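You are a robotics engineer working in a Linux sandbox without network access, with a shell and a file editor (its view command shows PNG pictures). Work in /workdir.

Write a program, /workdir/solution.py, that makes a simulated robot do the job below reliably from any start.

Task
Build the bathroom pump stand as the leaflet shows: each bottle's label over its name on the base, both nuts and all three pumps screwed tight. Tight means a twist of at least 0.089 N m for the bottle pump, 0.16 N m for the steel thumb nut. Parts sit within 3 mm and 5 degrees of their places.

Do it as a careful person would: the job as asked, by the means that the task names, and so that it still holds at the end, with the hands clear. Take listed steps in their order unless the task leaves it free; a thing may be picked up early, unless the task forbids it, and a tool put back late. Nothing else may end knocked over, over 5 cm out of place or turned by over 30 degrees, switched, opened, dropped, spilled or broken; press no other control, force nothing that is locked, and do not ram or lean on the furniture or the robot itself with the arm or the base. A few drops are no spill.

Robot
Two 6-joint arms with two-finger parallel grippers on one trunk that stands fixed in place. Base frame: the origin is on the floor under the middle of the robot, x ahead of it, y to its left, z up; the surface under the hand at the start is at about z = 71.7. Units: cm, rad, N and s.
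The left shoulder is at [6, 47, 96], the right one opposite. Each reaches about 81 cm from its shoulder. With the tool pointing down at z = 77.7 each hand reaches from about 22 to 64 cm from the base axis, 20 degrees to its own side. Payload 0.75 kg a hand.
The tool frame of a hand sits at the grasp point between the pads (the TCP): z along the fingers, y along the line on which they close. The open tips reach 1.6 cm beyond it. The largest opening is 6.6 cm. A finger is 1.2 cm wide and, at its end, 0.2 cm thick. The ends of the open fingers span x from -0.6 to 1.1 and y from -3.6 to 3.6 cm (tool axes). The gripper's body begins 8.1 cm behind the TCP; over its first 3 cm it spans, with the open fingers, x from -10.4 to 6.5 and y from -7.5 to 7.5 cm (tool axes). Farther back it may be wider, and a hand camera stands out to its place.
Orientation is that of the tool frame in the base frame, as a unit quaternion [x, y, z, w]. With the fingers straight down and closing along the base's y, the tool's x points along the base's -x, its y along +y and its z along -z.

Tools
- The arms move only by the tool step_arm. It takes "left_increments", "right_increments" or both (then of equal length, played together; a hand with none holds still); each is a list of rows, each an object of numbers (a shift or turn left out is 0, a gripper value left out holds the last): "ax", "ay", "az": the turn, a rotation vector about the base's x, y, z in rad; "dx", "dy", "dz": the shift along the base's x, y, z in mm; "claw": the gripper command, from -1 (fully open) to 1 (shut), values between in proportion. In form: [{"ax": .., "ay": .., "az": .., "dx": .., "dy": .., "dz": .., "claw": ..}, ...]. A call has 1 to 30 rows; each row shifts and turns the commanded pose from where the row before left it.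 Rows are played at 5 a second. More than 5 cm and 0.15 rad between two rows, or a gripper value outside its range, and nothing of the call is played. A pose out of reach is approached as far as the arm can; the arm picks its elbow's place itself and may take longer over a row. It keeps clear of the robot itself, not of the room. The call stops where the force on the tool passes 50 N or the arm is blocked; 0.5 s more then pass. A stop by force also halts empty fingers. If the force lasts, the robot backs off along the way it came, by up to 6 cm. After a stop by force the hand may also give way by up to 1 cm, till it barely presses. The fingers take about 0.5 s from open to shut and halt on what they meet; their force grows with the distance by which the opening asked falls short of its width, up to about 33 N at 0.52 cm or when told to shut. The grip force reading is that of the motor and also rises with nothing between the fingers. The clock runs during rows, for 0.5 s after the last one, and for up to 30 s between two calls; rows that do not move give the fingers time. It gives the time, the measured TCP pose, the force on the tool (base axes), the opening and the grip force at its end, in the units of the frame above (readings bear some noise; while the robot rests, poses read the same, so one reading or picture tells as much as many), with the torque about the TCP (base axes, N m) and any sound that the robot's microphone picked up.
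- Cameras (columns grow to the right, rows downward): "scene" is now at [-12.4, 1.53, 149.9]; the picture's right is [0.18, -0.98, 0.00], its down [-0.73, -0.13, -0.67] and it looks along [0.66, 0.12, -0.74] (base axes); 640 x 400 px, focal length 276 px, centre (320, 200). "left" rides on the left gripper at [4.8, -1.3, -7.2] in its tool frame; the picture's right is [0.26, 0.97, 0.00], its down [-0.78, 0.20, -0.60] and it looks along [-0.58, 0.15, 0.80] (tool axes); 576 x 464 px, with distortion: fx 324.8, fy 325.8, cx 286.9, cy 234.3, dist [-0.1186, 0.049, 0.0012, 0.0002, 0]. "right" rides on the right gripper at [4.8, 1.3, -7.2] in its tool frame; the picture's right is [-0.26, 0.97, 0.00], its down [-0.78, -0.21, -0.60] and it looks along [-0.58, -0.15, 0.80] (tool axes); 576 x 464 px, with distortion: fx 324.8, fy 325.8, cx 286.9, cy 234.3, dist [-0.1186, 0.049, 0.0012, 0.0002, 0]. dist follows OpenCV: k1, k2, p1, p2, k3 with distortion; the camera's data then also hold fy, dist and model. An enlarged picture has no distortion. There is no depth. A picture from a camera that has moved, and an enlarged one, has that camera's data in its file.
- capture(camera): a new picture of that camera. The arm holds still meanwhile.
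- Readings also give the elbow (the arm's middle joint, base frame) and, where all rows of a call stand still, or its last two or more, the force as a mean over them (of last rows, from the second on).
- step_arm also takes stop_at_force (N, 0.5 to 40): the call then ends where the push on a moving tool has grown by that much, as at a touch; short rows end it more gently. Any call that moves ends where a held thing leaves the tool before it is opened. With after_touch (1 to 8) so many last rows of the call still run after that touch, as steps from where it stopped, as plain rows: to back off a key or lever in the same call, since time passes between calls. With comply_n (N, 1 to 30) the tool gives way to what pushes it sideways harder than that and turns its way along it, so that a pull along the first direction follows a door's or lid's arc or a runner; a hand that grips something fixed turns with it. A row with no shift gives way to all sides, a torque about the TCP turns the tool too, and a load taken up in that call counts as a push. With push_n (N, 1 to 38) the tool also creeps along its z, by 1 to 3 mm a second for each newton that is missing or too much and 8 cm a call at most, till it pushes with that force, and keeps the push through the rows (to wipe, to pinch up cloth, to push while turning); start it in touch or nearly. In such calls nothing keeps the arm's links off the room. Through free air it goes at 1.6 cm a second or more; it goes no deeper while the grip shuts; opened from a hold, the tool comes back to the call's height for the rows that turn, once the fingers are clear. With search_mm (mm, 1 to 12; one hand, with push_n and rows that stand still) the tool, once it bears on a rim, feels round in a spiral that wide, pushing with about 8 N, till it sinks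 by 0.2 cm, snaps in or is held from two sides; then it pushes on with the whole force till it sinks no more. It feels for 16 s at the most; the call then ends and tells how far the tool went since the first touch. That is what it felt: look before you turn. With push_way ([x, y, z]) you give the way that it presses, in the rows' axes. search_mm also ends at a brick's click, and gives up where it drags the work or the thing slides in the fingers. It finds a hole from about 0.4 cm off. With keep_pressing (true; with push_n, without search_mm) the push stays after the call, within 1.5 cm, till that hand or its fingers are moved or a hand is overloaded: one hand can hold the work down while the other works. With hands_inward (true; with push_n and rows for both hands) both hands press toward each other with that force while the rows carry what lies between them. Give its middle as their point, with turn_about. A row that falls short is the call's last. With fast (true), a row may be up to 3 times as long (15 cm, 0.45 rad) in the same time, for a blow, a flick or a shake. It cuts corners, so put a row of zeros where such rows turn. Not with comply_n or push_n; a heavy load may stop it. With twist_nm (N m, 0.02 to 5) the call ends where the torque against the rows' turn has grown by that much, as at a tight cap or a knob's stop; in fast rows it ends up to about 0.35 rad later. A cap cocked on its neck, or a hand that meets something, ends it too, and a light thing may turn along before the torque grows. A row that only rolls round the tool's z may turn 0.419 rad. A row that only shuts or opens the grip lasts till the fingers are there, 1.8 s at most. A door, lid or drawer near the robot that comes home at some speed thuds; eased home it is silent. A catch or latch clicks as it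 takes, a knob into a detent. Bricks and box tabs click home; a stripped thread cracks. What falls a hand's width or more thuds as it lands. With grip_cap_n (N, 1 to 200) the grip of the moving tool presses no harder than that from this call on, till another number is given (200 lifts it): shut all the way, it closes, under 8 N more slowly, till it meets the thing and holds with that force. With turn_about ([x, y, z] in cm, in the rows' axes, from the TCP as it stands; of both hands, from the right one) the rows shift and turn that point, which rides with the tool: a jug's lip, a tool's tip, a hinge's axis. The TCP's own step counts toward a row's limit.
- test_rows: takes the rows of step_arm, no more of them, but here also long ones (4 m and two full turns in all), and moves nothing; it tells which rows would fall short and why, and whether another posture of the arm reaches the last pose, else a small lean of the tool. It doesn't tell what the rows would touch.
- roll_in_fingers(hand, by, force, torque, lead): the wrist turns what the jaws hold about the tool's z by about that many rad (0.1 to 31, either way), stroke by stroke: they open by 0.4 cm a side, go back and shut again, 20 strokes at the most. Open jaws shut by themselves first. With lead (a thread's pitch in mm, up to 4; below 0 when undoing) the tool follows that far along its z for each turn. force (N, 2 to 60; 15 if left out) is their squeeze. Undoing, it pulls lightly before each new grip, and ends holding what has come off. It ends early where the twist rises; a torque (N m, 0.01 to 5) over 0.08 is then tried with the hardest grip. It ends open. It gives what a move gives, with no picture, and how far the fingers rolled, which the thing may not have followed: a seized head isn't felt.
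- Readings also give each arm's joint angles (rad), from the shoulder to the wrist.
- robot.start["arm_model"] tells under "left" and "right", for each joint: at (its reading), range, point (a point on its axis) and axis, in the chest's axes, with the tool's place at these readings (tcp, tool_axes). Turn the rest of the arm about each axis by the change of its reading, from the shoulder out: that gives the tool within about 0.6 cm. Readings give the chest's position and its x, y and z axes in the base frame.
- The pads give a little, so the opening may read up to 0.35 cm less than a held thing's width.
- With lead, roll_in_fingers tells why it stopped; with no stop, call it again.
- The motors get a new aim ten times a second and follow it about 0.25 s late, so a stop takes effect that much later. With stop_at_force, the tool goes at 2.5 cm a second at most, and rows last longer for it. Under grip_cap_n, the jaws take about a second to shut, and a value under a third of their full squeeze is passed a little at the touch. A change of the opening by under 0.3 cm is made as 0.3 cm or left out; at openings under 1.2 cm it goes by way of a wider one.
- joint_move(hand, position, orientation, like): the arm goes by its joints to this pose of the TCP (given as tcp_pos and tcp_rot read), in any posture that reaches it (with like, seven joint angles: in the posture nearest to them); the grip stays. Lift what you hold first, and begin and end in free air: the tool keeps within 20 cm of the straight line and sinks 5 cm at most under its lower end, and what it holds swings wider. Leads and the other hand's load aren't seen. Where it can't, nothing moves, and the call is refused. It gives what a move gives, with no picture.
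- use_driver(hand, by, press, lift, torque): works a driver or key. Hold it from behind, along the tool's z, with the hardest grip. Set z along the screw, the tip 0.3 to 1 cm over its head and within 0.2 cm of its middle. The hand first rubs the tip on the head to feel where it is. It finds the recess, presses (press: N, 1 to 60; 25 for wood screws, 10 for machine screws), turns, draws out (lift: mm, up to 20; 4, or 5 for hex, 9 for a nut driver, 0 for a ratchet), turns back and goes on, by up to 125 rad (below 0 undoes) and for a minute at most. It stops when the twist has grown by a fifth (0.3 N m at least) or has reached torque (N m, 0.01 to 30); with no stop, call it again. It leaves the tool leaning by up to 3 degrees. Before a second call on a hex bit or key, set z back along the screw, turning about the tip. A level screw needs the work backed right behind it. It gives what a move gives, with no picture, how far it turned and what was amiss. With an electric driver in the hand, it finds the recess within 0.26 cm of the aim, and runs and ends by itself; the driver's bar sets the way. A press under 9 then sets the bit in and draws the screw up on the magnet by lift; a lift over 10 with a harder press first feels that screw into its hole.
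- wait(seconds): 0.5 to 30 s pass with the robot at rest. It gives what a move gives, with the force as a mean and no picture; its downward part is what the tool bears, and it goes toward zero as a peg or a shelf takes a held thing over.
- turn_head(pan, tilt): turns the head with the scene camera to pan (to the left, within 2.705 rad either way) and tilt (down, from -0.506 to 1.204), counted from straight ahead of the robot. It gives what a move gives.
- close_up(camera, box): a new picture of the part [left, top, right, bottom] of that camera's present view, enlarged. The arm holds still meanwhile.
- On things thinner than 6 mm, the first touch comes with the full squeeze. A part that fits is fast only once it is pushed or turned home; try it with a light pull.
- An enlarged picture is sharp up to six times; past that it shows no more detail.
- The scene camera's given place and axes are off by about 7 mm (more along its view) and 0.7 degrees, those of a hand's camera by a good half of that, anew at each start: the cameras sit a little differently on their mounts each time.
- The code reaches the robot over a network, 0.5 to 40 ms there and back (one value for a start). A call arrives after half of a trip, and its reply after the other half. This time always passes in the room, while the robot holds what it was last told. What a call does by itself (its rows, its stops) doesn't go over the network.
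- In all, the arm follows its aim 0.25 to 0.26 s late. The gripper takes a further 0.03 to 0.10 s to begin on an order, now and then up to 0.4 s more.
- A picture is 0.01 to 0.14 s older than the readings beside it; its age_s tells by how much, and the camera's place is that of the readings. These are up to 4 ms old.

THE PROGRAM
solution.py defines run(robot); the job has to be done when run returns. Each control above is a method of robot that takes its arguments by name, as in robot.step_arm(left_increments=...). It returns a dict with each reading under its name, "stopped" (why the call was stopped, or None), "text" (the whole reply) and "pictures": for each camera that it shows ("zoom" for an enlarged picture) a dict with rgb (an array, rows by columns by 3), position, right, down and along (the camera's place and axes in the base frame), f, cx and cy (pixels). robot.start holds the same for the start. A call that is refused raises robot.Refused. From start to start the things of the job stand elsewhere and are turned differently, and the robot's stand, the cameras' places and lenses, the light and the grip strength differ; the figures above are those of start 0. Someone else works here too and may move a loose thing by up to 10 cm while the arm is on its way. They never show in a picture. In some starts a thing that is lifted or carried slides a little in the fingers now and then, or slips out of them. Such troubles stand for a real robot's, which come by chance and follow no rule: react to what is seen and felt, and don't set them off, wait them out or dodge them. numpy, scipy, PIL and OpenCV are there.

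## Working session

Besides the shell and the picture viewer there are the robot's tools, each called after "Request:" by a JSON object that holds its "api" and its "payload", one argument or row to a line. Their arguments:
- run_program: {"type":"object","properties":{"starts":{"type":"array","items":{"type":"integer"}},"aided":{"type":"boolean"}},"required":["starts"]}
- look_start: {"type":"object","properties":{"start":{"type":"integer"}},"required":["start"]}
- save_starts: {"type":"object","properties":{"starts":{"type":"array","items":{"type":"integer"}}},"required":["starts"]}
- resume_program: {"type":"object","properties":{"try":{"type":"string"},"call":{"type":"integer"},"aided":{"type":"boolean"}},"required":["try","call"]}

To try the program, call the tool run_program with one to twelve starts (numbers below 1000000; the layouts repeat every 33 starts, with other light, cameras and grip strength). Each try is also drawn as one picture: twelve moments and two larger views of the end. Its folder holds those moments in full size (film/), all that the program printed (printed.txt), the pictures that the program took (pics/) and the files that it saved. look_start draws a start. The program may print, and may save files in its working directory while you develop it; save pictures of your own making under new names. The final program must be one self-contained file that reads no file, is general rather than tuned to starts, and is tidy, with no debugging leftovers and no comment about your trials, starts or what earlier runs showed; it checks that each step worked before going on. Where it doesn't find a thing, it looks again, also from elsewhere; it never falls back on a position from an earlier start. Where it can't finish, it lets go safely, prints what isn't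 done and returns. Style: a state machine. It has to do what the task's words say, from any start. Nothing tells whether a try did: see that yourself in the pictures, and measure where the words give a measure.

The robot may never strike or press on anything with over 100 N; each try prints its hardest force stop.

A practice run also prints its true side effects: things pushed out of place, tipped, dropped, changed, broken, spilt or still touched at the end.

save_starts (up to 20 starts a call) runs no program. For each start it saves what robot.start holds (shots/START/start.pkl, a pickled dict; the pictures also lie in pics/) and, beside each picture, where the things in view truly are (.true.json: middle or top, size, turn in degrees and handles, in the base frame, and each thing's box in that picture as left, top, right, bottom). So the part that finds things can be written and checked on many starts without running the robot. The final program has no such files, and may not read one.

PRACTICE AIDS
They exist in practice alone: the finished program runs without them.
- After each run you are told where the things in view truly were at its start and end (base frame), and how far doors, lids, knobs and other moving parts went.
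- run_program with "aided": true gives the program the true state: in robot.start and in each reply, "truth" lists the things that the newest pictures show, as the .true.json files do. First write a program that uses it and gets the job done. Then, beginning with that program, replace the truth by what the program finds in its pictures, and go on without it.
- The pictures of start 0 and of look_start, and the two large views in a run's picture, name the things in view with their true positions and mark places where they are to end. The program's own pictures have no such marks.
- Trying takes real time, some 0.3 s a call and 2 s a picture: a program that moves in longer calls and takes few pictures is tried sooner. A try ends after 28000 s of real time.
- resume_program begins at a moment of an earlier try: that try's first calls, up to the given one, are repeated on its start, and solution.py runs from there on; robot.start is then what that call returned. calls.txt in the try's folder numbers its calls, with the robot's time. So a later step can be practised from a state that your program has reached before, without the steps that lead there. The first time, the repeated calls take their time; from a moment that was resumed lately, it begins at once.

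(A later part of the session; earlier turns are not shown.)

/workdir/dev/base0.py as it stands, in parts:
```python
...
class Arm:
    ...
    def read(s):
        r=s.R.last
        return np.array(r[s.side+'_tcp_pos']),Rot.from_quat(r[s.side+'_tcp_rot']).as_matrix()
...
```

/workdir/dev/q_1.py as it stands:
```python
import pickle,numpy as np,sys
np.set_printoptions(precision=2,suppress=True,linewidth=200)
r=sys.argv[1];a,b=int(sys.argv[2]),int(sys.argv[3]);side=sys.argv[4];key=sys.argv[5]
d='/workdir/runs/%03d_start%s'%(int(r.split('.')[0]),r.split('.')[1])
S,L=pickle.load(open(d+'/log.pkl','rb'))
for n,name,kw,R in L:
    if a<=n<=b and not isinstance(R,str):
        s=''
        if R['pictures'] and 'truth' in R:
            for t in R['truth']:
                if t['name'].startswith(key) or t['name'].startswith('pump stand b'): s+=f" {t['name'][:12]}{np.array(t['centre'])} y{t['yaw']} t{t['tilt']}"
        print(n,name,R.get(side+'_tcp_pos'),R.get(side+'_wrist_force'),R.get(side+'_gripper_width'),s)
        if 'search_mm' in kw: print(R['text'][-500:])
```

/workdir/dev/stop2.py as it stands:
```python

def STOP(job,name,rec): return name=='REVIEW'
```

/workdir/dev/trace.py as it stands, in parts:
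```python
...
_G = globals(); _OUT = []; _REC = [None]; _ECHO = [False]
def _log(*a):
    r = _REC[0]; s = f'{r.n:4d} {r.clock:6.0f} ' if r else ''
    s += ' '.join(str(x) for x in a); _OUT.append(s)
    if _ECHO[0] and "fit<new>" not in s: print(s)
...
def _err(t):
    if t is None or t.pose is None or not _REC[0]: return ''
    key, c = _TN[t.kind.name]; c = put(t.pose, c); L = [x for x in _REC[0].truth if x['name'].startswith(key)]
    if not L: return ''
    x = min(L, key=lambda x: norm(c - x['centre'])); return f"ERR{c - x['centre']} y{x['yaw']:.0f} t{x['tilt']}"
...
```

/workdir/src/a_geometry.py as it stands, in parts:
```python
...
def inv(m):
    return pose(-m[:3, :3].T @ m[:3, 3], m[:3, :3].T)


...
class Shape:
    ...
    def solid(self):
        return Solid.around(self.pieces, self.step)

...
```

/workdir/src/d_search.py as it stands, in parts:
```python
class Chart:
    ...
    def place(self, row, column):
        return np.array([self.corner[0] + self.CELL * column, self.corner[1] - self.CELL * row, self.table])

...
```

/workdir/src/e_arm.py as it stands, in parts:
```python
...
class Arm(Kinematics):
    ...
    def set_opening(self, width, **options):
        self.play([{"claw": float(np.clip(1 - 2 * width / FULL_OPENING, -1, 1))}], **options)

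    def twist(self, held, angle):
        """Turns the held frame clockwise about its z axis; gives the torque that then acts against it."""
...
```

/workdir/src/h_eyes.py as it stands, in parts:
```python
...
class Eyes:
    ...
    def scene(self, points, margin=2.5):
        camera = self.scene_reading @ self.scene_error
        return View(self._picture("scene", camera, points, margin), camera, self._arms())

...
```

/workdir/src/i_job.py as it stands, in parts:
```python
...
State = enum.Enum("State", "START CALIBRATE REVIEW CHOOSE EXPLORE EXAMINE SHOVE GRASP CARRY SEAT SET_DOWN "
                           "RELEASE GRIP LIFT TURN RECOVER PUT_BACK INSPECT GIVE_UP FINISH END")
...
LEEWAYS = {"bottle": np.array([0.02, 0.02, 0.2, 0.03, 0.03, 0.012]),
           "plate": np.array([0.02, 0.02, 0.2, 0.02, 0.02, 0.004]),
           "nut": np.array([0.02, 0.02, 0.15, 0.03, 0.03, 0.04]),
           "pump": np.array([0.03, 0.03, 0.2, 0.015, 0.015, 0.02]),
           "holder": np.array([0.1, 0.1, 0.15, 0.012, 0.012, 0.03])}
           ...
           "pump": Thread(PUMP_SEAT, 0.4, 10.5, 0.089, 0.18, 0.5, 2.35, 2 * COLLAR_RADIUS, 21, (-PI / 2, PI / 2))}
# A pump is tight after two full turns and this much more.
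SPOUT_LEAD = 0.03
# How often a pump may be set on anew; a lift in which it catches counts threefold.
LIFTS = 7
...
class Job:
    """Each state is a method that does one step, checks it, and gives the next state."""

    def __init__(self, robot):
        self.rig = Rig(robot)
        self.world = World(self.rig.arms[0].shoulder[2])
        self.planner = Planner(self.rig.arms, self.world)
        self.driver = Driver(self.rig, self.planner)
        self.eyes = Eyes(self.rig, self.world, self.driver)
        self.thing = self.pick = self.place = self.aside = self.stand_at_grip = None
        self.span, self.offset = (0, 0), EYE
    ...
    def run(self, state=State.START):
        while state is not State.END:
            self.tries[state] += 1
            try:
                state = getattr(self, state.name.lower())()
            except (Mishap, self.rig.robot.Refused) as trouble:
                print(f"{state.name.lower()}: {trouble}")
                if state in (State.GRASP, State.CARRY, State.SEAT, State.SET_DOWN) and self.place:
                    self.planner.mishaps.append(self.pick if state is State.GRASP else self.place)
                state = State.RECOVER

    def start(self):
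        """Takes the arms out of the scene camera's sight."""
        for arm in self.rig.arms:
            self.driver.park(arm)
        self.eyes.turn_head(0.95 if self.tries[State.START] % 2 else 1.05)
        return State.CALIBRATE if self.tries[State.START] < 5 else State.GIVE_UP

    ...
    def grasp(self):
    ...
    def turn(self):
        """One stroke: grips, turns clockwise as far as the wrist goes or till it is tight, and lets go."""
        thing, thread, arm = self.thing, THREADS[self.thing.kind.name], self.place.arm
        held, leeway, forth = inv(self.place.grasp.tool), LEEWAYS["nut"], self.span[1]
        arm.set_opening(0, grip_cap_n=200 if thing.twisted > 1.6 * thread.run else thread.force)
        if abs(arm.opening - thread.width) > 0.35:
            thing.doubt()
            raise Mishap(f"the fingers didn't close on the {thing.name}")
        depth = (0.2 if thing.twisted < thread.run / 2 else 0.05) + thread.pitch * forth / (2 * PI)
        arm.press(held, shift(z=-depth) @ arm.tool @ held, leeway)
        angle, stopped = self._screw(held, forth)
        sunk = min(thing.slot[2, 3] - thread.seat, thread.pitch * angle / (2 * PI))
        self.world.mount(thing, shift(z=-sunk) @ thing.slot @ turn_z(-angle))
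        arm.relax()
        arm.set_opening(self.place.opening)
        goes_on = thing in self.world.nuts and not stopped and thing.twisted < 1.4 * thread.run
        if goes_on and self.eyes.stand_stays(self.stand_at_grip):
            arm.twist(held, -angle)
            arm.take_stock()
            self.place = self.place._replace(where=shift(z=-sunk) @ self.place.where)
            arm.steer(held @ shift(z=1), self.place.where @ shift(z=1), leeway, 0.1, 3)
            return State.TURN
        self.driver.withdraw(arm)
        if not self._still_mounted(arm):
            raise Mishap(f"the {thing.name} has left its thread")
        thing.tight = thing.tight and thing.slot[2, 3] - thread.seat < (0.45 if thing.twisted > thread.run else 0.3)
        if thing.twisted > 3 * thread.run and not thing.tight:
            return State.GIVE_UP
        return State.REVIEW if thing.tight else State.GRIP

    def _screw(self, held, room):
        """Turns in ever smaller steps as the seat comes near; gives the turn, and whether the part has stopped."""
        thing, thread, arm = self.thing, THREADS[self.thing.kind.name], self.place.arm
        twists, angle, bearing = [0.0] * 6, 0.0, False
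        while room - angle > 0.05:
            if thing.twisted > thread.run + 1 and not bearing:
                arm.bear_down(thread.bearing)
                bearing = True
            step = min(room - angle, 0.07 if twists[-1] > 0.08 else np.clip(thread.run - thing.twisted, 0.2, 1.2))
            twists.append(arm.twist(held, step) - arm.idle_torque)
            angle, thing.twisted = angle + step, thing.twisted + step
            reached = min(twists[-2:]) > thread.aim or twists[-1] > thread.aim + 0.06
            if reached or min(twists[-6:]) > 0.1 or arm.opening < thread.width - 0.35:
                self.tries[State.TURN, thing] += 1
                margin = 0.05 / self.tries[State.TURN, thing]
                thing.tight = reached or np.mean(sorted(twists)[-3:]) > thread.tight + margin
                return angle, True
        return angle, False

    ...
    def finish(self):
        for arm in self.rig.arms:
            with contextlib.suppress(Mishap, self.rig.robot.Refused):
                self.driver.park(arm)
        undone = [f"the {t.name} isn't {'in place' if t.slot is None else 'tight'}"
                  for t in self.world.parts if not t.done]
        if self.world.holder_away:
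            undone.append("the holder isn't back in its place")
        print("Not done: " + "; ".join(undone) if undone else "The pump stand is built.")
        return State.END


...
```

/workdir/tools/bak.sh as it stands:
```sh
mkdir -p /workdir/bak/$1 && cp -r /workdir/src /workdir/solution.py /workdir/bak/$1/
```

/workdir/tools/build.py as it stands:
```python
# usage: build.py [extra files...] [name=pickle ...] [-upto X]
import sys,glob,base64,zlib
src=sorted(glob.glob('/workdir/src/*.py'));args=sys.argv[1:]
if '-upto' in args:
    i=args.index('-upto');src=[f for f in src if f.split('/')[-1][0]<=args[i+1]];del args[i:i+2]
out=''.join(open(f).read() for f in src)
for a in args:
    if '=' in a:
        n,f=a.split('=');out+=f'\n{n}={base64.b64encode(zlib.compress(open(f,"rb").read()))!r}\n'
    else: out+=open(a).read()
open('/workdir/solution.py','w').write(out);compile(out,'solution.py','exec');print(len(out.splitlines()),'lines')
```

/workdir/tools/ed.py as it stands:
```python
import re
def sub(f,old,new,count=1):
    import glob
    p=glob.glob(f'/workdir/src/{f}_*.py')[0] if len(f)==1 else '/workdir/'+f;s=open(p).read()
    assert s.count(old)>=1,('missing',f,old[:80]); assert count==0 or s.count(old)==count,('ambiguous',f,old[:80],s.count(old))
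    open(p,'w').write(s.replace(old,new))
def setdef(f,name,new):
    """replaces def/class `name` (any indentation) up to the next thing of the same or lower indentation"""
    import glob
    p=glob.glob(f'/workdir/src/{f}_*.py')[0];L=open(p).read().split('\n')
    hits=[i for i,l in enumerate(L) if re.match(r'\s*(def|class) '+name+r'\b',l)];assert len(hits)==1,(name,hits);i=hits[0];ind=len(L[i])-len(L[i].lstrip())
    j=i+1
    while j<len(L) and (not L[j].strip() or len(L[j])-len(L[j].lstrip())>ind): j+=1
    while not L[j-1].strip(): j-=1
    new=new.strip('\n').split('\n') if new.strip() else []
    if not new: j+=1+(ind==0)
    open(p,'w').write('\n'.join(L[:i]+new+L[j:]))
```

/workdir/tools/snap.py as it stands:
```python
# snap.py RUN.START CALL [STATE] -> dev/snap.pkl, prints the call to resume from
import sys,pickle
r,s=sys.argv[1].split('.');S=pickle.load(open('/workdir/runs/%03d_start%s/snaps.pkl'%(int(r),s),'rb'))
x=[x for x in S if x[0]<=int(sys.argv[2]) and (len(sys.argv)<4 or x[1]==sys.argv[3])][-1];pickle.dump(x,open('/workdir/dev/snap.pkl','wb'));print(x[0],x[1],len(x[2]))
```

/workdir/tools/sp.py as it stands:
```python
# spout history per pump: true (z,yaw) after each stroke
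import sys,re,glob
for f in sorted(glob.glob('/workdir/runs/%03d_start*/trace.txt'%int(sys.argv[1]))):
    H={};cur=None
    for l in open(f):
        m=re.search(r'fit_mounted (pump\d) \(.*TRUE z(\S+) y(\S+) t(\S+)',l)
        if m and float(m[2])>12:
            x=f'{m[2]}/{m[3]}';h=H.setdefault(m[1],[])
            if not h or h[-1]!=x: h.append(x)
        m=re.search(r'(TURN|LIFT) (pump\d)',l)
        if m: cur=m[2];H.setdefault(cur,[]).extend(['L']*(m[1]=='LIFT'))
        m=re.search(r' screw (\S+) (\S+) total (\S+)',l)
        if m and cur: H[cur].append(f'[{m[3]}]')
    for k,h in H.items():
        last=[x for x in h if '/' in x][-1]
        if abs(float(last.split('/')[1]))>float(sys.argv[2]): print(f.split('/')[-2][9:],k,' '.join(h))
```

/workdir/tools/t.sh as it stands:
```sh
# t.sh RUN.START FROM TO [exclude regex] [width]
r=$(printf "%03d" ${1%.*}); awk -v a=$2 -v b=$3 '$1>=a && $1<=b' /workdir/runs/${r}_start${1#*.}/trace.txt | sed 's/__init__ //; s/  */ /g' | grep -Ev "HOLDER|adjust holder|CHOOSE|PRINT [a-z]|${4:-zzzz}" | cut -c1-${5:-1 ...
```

```bash
cd /workdir && sh tools/t.sh 61.413 735 755 'fit<|find|see_stand' 150; python3 dev/q_1.py 61.413 736 752 left 'bottle pump' | grep close_up | sed 's/bottle pump\[ *5[^]]*\] y[-0-9.]* t[0-9.]*//; s/bottle pump\[4[0-9. ]* 51[^]]*\] y[-0-9.]* t[0-9.]*//' | cut -c1-190
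```

```text
 735 813 TURN pump0
 736 814 set_opening left 0.0 -> 2.96 grip18.8 
 737 815 press miss d[0.00 -0.11 0.45|-0.3 0.1 0.1] F[-1.7, 2.2, 2.7] 
 738 816 twist -0.10 torque -0.10 z85.27 
 740 817 twist -0.10 torque -0.10 z85.27 
 742 818 twist -0.10 torque -0.10 z85.27 
 744 818 twist 0.10 torque 0.10 z85.25 
 746 819 twist 0.10 torque 0.12 z85.26 
 748 820 twist 0.10 torque 0.12 z85.25 
 750 821 twist 0.10 torque 0.09 z85.24 
 752 822 twist 1.20 torque 0.09 z85.17 
 753 823 twist 1.20 torque 0.10 z85.15 
 754 825 twist 1.20 torque 0.13 z85.12 
 755 825 twist 0.20 torque 0.15 z85.11 
 755 825 screw 3.90 False total 3.9 tight False idle 0.112 
739 close_up None None None  pump stand b[41.2  8.7 78.1] y-78.0 t0 bottle pump[40.4  8.4 82.2] y-71.0 t1  
741 close_up None None None  pump stand b[41.2  8.7 78.1] y-78.0 t0 bottle pump[40.4  8.4 82.2] y-65.0 t1  
743 close_up None None None  pump stand b[41.2  8.7 78.1] y-78.0 t0 bottle pump[40.4  8.4 82.3] y-60.0 t0  
745 close_up None None None  pump stand b[41.2  8.7 78.1] y-78.0 t0 bottle pump[40.4  8.4 82.2] y-65.0 t1  
747 close_up None None None  pump stand b[41.2  8.7 78.1] y-78.0 t0 bottle pump[40.4  8.4 82.2] y-71.0 t1  
749 close_up None None None  pump stand b[41.2  8.7 78.1] y-78.0 t0 bottle pump[40.4  8.5 82.2] y-76.0 t1  
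751 close_up None None None  pump stand b[41.2  8.7 78.1] y-78.0 t0 bottle pump[40.4  8.6 82.2] y-82.0 t0  
```

```bash
cd /workdir && cat > /tmp/e.py <<'E'
exec(open('/workdir/tools/ed.py').read())
sub('i','''# A pump is tight after two full turns and this much more.
SPOUT_LEAD = 0.03
''','''# A pump is tight after two full turns and the lead; it turns idly at first if its thread hasn't caught.
SPOUT_LEAD, IDLE_TURN = 0.03, 0.28
''')
sub('i','''        held, leeway, forth = inv(self.place.grasp.tool), LEEWAYS["nut"], self.span[1]
        arm.set_opening(0, grip''','''        held, leeway, forth = inv(self.place.grasp.tool), LEEWAYS["nut"], self.span[1]
        if thing in self.world.pumps and not thing.twisted:
            forth += self._wind_back(held)
        arm.set_opening(0, grip''')
sub('i','''    def _screw(self, held, room):
''','''    def _wind_back(self, held):
        """Turns a collar back by its idle turn, in a grip so slack that it slips if the thread has caught."""
        arm, angle = self.place.arm, min(IDLE_TURN, -self.span[0])
        arm.set_opening(0, grip_cap_n=3)
        arm.twist(held, -angle)
        return angle

    def _screw(self, held, room):
''')
E
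python3 /tmp/e.py; cat > dev/stop3.py <<'E'

_old_wb=Job._wind_back
def _wb(self,held):
    a=_old_wb(self,held);self.eyes.scene(self.thing.solid.points);_log('WB',_err(self.thing),_err(self.world.base));return a
Job._wind_back=_wb
E
python3 tools/build.py SNAP=dev/snap.pkl dev/stop3.py dev/trace.py
```

```text
3242 lines
```

Request:
{"api": "resume_program", "payload": {
  "try": "058_start413",
  "call": 735,
  "aided": true
}}

```text
start 413: the program ran to its end; ended at 1383 s after 535 calls; force stops 0; side effects: none; picture: runs/062_start413/film.png
truly, at the start (base frame, cm): pump stand base middle [41.1, 8.7, 78.1], turned -79.0 degrees; square shampoo bottle middle [48.8, 28.4, 77.9], turned 119.0 degrees; square conditioner bottle middle [34.2, 33.6, 77.9], turned 29.0 degrees; square body wash bottle middle [48.3, 41.5, 77.9], turned 167.0 degrees; collar plate middle [54.4, 11.2, 73.0], turned -79.0 degrees; bottle pump middle [38.7, -12.7, 72.7], turned 1.0 degrees; bottle pump middle [58.4, -26.3, 73.5], turned -98.0 degrees; bottle pump middle [47.8, 3.7, 72.7], turned 163.0 degrees; steel thumb nut middle [27.9, 5.4, 71.9], turned -24.0 degrees; steel thumb nut middle [70.2, -29.8, 71.9], turned -113.0 degrees; wooden pump holder middle [51.5, -24.7, 76.6], turned -74.0 degrees; wooden plate rest middle [54.4, 11.2, 72.0], turned -79.0 degrees; pump stand leaflet middle [69.2, 18.0, 84.5], turned -80.0 degrees
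truly, at the end (base frame, cm): pump stand base middle [40.8, 8.6, 78.1], turned -80.0 degrees; square shampoo bottle middle [39.7, 14.7, 78.7], turned -81.0 degrees; square conditioner bottle middle [40.8, 8.6, 78.7], turned -81.0 degrees; square body wash bottle middle [41.9, 2.5, 78.7], turned -81.0 degrees; collar plate middle [40.8, 8.5, 83.5], turned 100.0 degrees; bottle pump middle [40.1, 8.5, 81.4], turned -80.0 degrees; bottle pump middle [39.0, 14.6, 81.4], turned -80.0 degrees; bottle pump middle [41.2, 2.4, 81.4], turned -79.0 degrees; steel thumb nut middle [38.8, 19.9, 84.4], turned -125.0 degrees; steel thumb nut middle [42.8, -2.7, 84.4], turned 145.0 degrees
calls 1270 clock 1382 cpu 59 mishaps 0 PRINT The pump stand is built.
```

```bash
cd /workdir && grep -B3 -A3 " WB " runs/062_start413/trace.txt | cut -c1-140; grep "screw.*True\|!!" runs/062_start413/trace.txt | cut -c1-140; python3 tools/sp.py 62 -1
```

```text
 735    813 TURN pump0
 736    815  set_opening left 0.0 -> 3.0 grip4.2 
 737    816  twist -0.28 torque -0.13 z85.26 
 738    816 WB ERR[ 0.43 -0.06  0.23] y-72 t1 ERR[ 0.51 -0.11  0.06] y-78 t0
 739    817  set_opening left 0.0 -> 2.98 grip17.0 
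 740    819  press miss d[-0.00 -0.02 0.48|-0.1 0.0 0.1] F[-2.1, 2.3, 3.2] 
 741    820  twist 1.20 torque 0.12 z85.20 
--
 926   1003 TURN pump1
 927   1005  set_opening left 0.0 -> 2.98 grip5.2 
 928   1006  twist -0.28 torque -0.12 z85.27 
 929   1006 WB ERR[0.62 0.01 0.14] y-74 t1 ERR[ 0.62 -0.1   0.08] y-80 t0
 930   1007  set_opening left 0.0 -> 2.98 grip18.1 
 931   1008  press miss d[0.01 0.01 0.27|0.1 -0.1 -0.0] F[0.2, -0.4, 6.3] 
 932   1009  twist 1.08 torque 0.11 z85.17 
--
1152   1265 TURN pump2
1153   1266  set_opening left 0.0 -> 2.98 grip5.1 
1154   1268  twist -0.28 torque -0.14 z85.06 
1155   1268 WB ERR[0.52 0.02 0.13] y-75 t1 ERR[ 0.51 -0.11  0.08] y-80 t0
1156   1269  set_opening left 0.0 -> 3.0 grip17.5 
1157   1270  press miss d[0.01 0.01 0.46|-0.1 0.1 0.1] F[-3.5, 4.2, 8.3] 
1158   1271  twist 1.20 torque 0.09 z84.98 
 815    897  screw 2.50 True total 12.8 tight True idle 0.112 
1015   1099  screw 2.44 True total 12.7 tight True idle 0.114 
1226   1342  screw 2.53 True total 12.7 tight True idle 0.120 
413 pump0 [4.2] 13.5/130 [7.2] 13.3/-42 [10.3] 13.1/141 [12.8] 12.9/0
413 pump1 13.7/-92 L 13.7/2 [1.1] 13.7/-55 [4.0] 13.5/139 [7.2] 13.3/-44 [10.3] 13.1/139 [12.7] 12.9/1
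413 pump2 13.7/178 L 13.7/1 [4.1] 13.5/132 [7.0] 13.3/-34 [10.2] 13.1/143 [12.7] 12.9/0
```

```bash
cd /workdir && python3 tools/snap.py 58.417 738 TURN && cp dev/snap.pkl /tmp/s1.pkl && python3 tools/snap.py 58.427 745 TURN && cp dev/snap.pkl /tmp/s2.pkl && grep -E "^ *738 .*TURN" runs/058_start417/trace.txt; grep -E "^ *745 .*TURN" runs/058_start427/trace.txt; C=$(grep -E "^ *738 .*TURN" runs/058_start417/trace.txt | awk '{print $2}'); cat > dev/multi.py <<E

_run0=run
def run(robot):
    _G['SNAP']=SNAP1 if abs(robot.start['clock']-$C)<4 else SNAP2
    _run0(robot)
E
python3 tools/build.py SNAP1=/tmp/s1.pkl SNAP2=/tmp/s2.pkl dev/stop2.py dev/stop3.py dev/trace.py dev/multi.py
```

```text
738 TURN 156452
745 TURN 157236
 738    836 TURN pump1
 745    819 TURN pump2
3251 lines
```

Request:
{"api": "resume_program", "payload": {
  "try": "058_start417",
  "call": 738,
  "aided": true
}}

```text
start 417: the program ran to its end; ended at 917 s after 77 calls; force stops 0; side effects: none; picture: runs/063_start417/film.png
truly, at the start (base frame, cm): pump stand base middle [40.9, 5.5, 78.3], turned 99.0 degrees; square shampoo bottle middle [31.6, 4.6, 78.1], turned -97.0 degrees; square conditioner bottle middle [36.2, 26.3, 78.1], turned -107.0 degrees; square body wash bottle middle [45.0, 34.9, 78.1], turned 56.0 degrees; collar plate middle [50.2, 8.8, 73.2], turned -76.0 degrees; bottle pump middle [66.5, -36.6, 72.8], turned 111.0 degrees; bottle pump middle [46.0, -23.7, 73.1], turned 156.0 degrees; bottle pump middle [40.8, -33.1, 72.7], turned -98.0 degrees; steel thumb nut middle [44.4, -33.0, 72.1], turned -74.0 degrees; steel thumb nut middle [46.1, -24.6, 72.1], turned 18.0 degrees; wooden plate rest middle [50.2, 8.8, 72.2], turned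 -76.0 degrees; wooden pump holder middle [60.0, -22.4, 76.8], turned -87.0 degrees
truly, at the end (base frame, cm): pump stand base middle [41.0, 5.7, 78.3], turned 99.0 degrees; square shampoo bottle middle [42.0, -0.4, 78.9], turned 99.0 degrees; square conditioner bottle middle [41.0, 5.7, 78.9], turned 98.0 degrees; square body wash bottle middle [40.0, 11.8, 78.9], turned 99.0 degrees; collar plate middle [41.1, 5.6, 83.7], turned -81.0 degrees; bottle pump middle [66.5, -36.6, 72.8], turned 111.0 degrees; bottle pump middle [41.6, 5.8, 81.6], turned 101.0 degrees; bottle pump middle [38.9, -24.7, 72.6], turned -90.0 degrees; steel thumb nut middle [39.2, 17.0, 84.6], turned -149.0 degrees; steel thumb nut middle [42.8, -5.7, 84.6], turned 109.0 degrees; wooden plate rest middle [50.2, 8.8, 72.2], turned -76.0 degrees; pump stand leaflet middle [73.2, 3.8, 84.6], turned -74.0 degrees; wooden pump holder middle [60.0, -22.4, 76.8], turned -87.0 degrees
calls 815 clock 917 cpu 9 mishaps 0 HALT
```

Request:
{"api": "resume_program", "payload": {
  "try": "058_start427",
  "call": 745,
  "aided": true
}}

```text
start 427: the program ran to its end; ended at 903 s after 83 calls; force stops 0; side effects: none; picture: runs/064_start427/film.png
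truly, at the start (base frame, cm): pump stand base middle [43.4, -8.5, 79.5], turned -89.0 degrees; square shampoo bottle middle [49.0, 19.0, 79.3], turned 153.0 degrees; square conditioner bottle middle [47.0, 11.1, 79.3], turned 171.0 degrees; square body wash bottle middle [31.0, 8.1, 79.3], turned -172.0 degrees; collar plate middle [54.4, -10.2, 74.4], turned -91.0 degrees; bottle pump middle [36.4, -41.8, 73.8], turned -53.0 degrees; bottle pump middle [57.3, -33.3, 74.4], turned -4.0 degrees; bottle pump middle [39.9, -27.9, 74.6], turned -163.0 degrees; steel thumb nut middle [38.9, -28.1, 73.3], turned -31.0 degrees; steel thumb nut middle [55.1, -27.3, 73.3], turned 143.0 degrees; wooden pump holder middle [50.2, -42.4, 78.0], turned -94.0 degrees; wooden plate rest middle [54.4, -10.2, 73.4], turned -91.0 degrees
truly, at the end (base frame, cm): pump stand base middle [43.0, -8.5, 79.5], turned -88.0 degrees; square shampoo bottle middle [42.8, -2.3, 80.1], turned -88.0 degrees; square conditioner bottle middle [43.0, -8.5, 80.1], turned -89.0 degrees; square body wash bottle middle [43.3, -14.7, 80.1], turned -88.0 degrees; collar plate middle [43.1, -8.5, 84.9], turned 92.0 degrees; bottle pump middle [36.4, -41.8, 73.8], turned -53.0 degrees; bottle pump middle [42.4, -8.5, 82.8], turned -91.0 degrees; bottle pump middle [28.3, -21.4, 73.8], turned 180.0 degrees; steel thumb nut middle [43.5, -20.0, 85.8], turned -127.0 degrees; steel thumb nut middle [42.6, 3.0, 85.8], turned -87.0 degrees; wooden plate rest middle [54.4, -10.2, 73.4], turned -91.0 degrees; pump stand leaflet middle [72.5, -1.7, 85.8], turned -99.0 degrees; wooden pump holder middle [50.2, -42.4, 78.0], turned -94.0 degrees
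calls 828 clock 903 cpu 6 mishaps 0 HALT
```

```bash
cd /workdir && for r in 63 64; do grep -h -B2 -A3 " WB " runs/0${r}_start*/trace.txt | cut -c1-140; python3 tools/sp.py $r -1; done
```

```text
 739    838  set_opening left 0.0 -> 2.98 grip5.7 
 740    838  twist -0.28 torque -0.07 z85.14 
 741    838 WB ERR[-0.18 -0.52  0.03] y118 t0 ERR[-0.2  -0.35 -0.03] y99 t0
 742    840  set_opening left 0.0 -> 2.96 grip18.9 
 743    841  press miss d[0.11 -0.07 0.49|-0.2 -0.3 0.0] F[-6.2, 7.7, 6.2] 
 744    842  twist 1.20 torque 0.11 z85.14 
417 pump1 [4.2] 13.5/141 [7.4] 13.2/-42 [10.5] 13.1/139 [13.0] 12.9/2
 746    820  set_opening right 0.0 -> 3.0 grip5.1 
 747    821  twist -0.28 torque -0.13 z86.48 
 748    821 WB ERR[-0.09 -0.18 -0.12] y-74 t1 ERR[-0.02 -0.36 -0.06] y-88 t0
 749    822  set_opening right 0.0 -> 2.94 grip18.8 
 750    824  press miss d[0.05 0.09 0.51|0.1 -0.1 0.0] F[-10.3, -11.7, 4.5] 
 751    825  twist 1.20 torque 0.07 z86.38 
427 pump2 [5.5] 13.4/61 [8.6] 13.2/-116 [11.8] 13.0/60 [13.0] 12.9/-3
```

```bash
cd /workdir && cat > /tmp/e.py <<'E'
exec(open('/workdir/tools/ed.py').read())
sub('i','''    """Each state is a method that does one step, checks it, and gives the next state."""
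''','''    """Each state is a method that does one step, checks it, and gives the next state; a fault leads to RECOVER."""
''')
sub('i','except (Mishap, self.rig.robot.Refused) as trouble:','except Exception as trouble:')
sub('i','''                state = State.RECOVER

    def start''','''                state = State.RECOVER if self.tries[State.RECOVER] < 80 else State.FINISH

    def start''')
sub('i','contextlib.suppress(Mishap, self.rig.robot.Refused)','contextlib.suppress(Exception)')
E
python3 /tmp/e.py; sh tools/t.sh 58.417 870 1000 'fit<|find|see_stand|twist 0.10|twist -0.10' 150 | cut -c1-150 | head -75
```

```text
 873 976 steer 5 steps, miss d[-0.03 0.03 0.12|0.8 0.4 -0.1] 
 874 977 press miss d[-0.02 0.25 1.05|0.7 -0.3 0.1] F[-10.2, -14.2, 6.1] 
 874 977 lower to -0.30 at 0.75 
 875 979 press miss d[-0.06 0.13 0.23|0.8 -0.6 0.3] F[10.7, 12.3, -1.8] 
 875 979 lower to 1.80 at 2.03 
 877 979 see_load (41.89,-0.67,87.10 y53.7 t0.9) ERR[-0.09 -0.48 0.11] y55 t1 open2.92 
 882 983 steer 3 steps, miss d[0.08 -0.00 -0.03|-0.0 -0.7 -0.5] 
 883 984 press miss d[-0.04 0.01 0.47|-0.4 -0.2 -0.5] F[8.5, 9.5, 10.7] 
 883 984 lower to -0.30 at 0.17 
 883 984 RELEASE pump0
 885 986 !! RELEASE pump0 Mishap('the arm has no straight way to its aim') @ line<pass_through<release
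 885 986 RECOVER pump0
 887 993 REVIEW pump0
 893 993 EXAMINE pump0
 897 999 fit_mounted pump0 (-6.29,0.05,13.60 y-45.0 t1.4) TRUE z13.7 y-44 t0 
 897 999 examine pump0 (41.76,-0.84,84.98 y54.0 t1.4) ERR[-0.14 -0.43 -0.1 ] y55 t0 w0.00 frontTrue 
 897 999 GRIP pump0
 897 999 stroke pump0 l w3.0 t7 o1.4 c0.0 slot-6 [-0.8 0. ] for [-0.81 5.47] 
 901 1008 fit_mounted pump0 (-6.21,0.04,13.75 y-45.5 t0.9) TRUE z13.7 y-44 t0 
 902 1011 steer 0 steps, miss d[-0.02 0.10 0.05|-0.3 -0.1 0.1] 
 905 1014 steer 2 steps, miss d[0.06 -0.03 -0.08|0.2 0.1 0.1] 
 905 1014 LIFT pump0
 906 1015 set_opening left 0.0 -> 2.92 grip33.3 
 907 1017 press miss d[0.09 -0.11 0.23|-1.1 -0.8 0.0] F[4.1, -7.1, -3.7] 
 907 1017 lower to 1.70 at 1.93 
 910 1018 twist -0.80 torque -0.07 z86.95 
 910 1018 SEAT pump0
 914 1018 see_load (41.87,-0.73,87.08 y99.0 t1.6) ERR[-0.21 -0.29 0.08] y100 t2 open2.92 
 921 1024 steer 5 steps, miss d[0.06 -0.11 0.07|-0.9 -0.4 -0.3] 
 922 1026 press miss d[0.04 -0.00 0.52|-0.1 -0.2 -0.4] F[-11.1, 15.2, 4.2] 
 922 1026 lower to -0.30 at 0.22 
 922 1026 RELEASE pump0
 924 1028 !! RELEASE pump0 Mishap('the arm has no straight way to its aim') @ line<pass_through<release
 924 1028 RECOVER pump0
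 926 1034 REVIEW pump0
 932 1034 EXAMINE pump0
 936 1041 fit_mounted pump0 (-6.13,0.08,13.57 y-2.1 t0.6) TRUE z13.7 y0 t0 
 936 1041 examine pump0 (41.71,-0.68,84.96 y96.8 t0.6) ERR[-0.2 -0.29 -0.15] y99 t0 w0.00 frontTrue 
 936 1041 GRIP pump0
 936 1041 stroke pump0 r w3.0 t0 o1.4 c0.0 slot-6 [-0.5 1.5] for [-0.07 6.22] 
 939 1045 fit_mounted pump0 (-6.28,0.03,13.79 y1.1 t1.4) TRUE z13.7 y0 t0 
 939 1045 GRIP pump0
 939 1045 stroke pump0 r w3.0 t0 o1.4 c0.0 slot-6 [-0.5 5.3] for [6.28] 
 942 1047 fit_mounted pump0 (-6.18,-0.01,13.80 y1.5 t1.0) TRUE z13.7 y0 t0 
 952 1058 steer 1 steps, miss d[0.07 0.10 0.32|0.1 -0.1 0.1] 
 957 1063 steer 4 steps, miss d[0.13 0.11 0.58|0.8 -0.9 -0.0] 
 959 1065 steer 2 steps, miss d[0.06 0.08 0.08|0.2 -0.3 -0.0] 
 959 1065 TURN pump0
 960 1066 set_opening right 0.0 -> 2.96 grip18.7 
 961 1068 press miss d[0.18 0.10 0.55|0.2 -0.4 0.0] F[0.3, -0.8, 6.0] 
 962 1069 twist 1.20 torque 0.15 z85.36 
 963 1070 twist 1.20 torque 0.13 z85.26 
 964 1071 twist 1.20 torque 0.14 z85.19 
 965 1072 twist 1.20 torque 0.13 z85.11 
 966 1073 twist 0.50 torque 0.18 z85.06 
 966 1073 screw 5.30 False total 5.3 tight False idle 0.143 
 971 1077 fit_mounted pump0 (-6.14,0.10,13.35 y59.7 t1.0) TRUE z13.4 y58 t0 
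 971 1077 GRIP pump0
 971 1077 stroke pump0 r w3.0 t0 o1.4 c0.0 slot-6 [-2.6 3.2] for [6.28] 
 974 1081 fit_mounted pump0 (-6.15,0.21,13.42 y57.5 t1.2) TRUE z13.4 y58 t0 
 976 1085 steer 1 steps, miss d[0.04 0.09 -0.29|0.4 -0.2 0.0] 
 981 1091 steer 4 steps, miss d[0.06 0.20 -0.19|0.5 0.0 0.1] 
 985 1094 steer 4 steps, miss d[-0.04 -0.07 -0.45|-0.2 0.2 0.0] 
 985 1094 !! GRIP pump0 Mishap("the fingers don't get to their place") @ reach<grip
 985 1094 RECOVER pump0
 987 1100 REVIEW pump0
 993 1100 GRIP pump0
 993 1100 stroke pump0 r w3.0 t0 o1.4 c0.0 slot-6 [-2.6 3.1] for [6.28] 
 996 1105 fit_mounted pump0 (-6.16,0.23,13.34 y57.5 t0.8) TRUE z13.4 y58 t0 
 997 1108 steer 0 steps, miss d[0.09 0.00 -0.02|-0.4 -0.1 0.1] 
```

```bash
cd /workdir && sh tools/bak.sh s >/dev/null; python3 tools/build.py dev/trace.py && awk 'length>120' src/*.py | wc -l; rm -rf runs/04[0-9]_start*/pics runs/05[0-5]_start*/pics
```

```text
3235 lines
0
```

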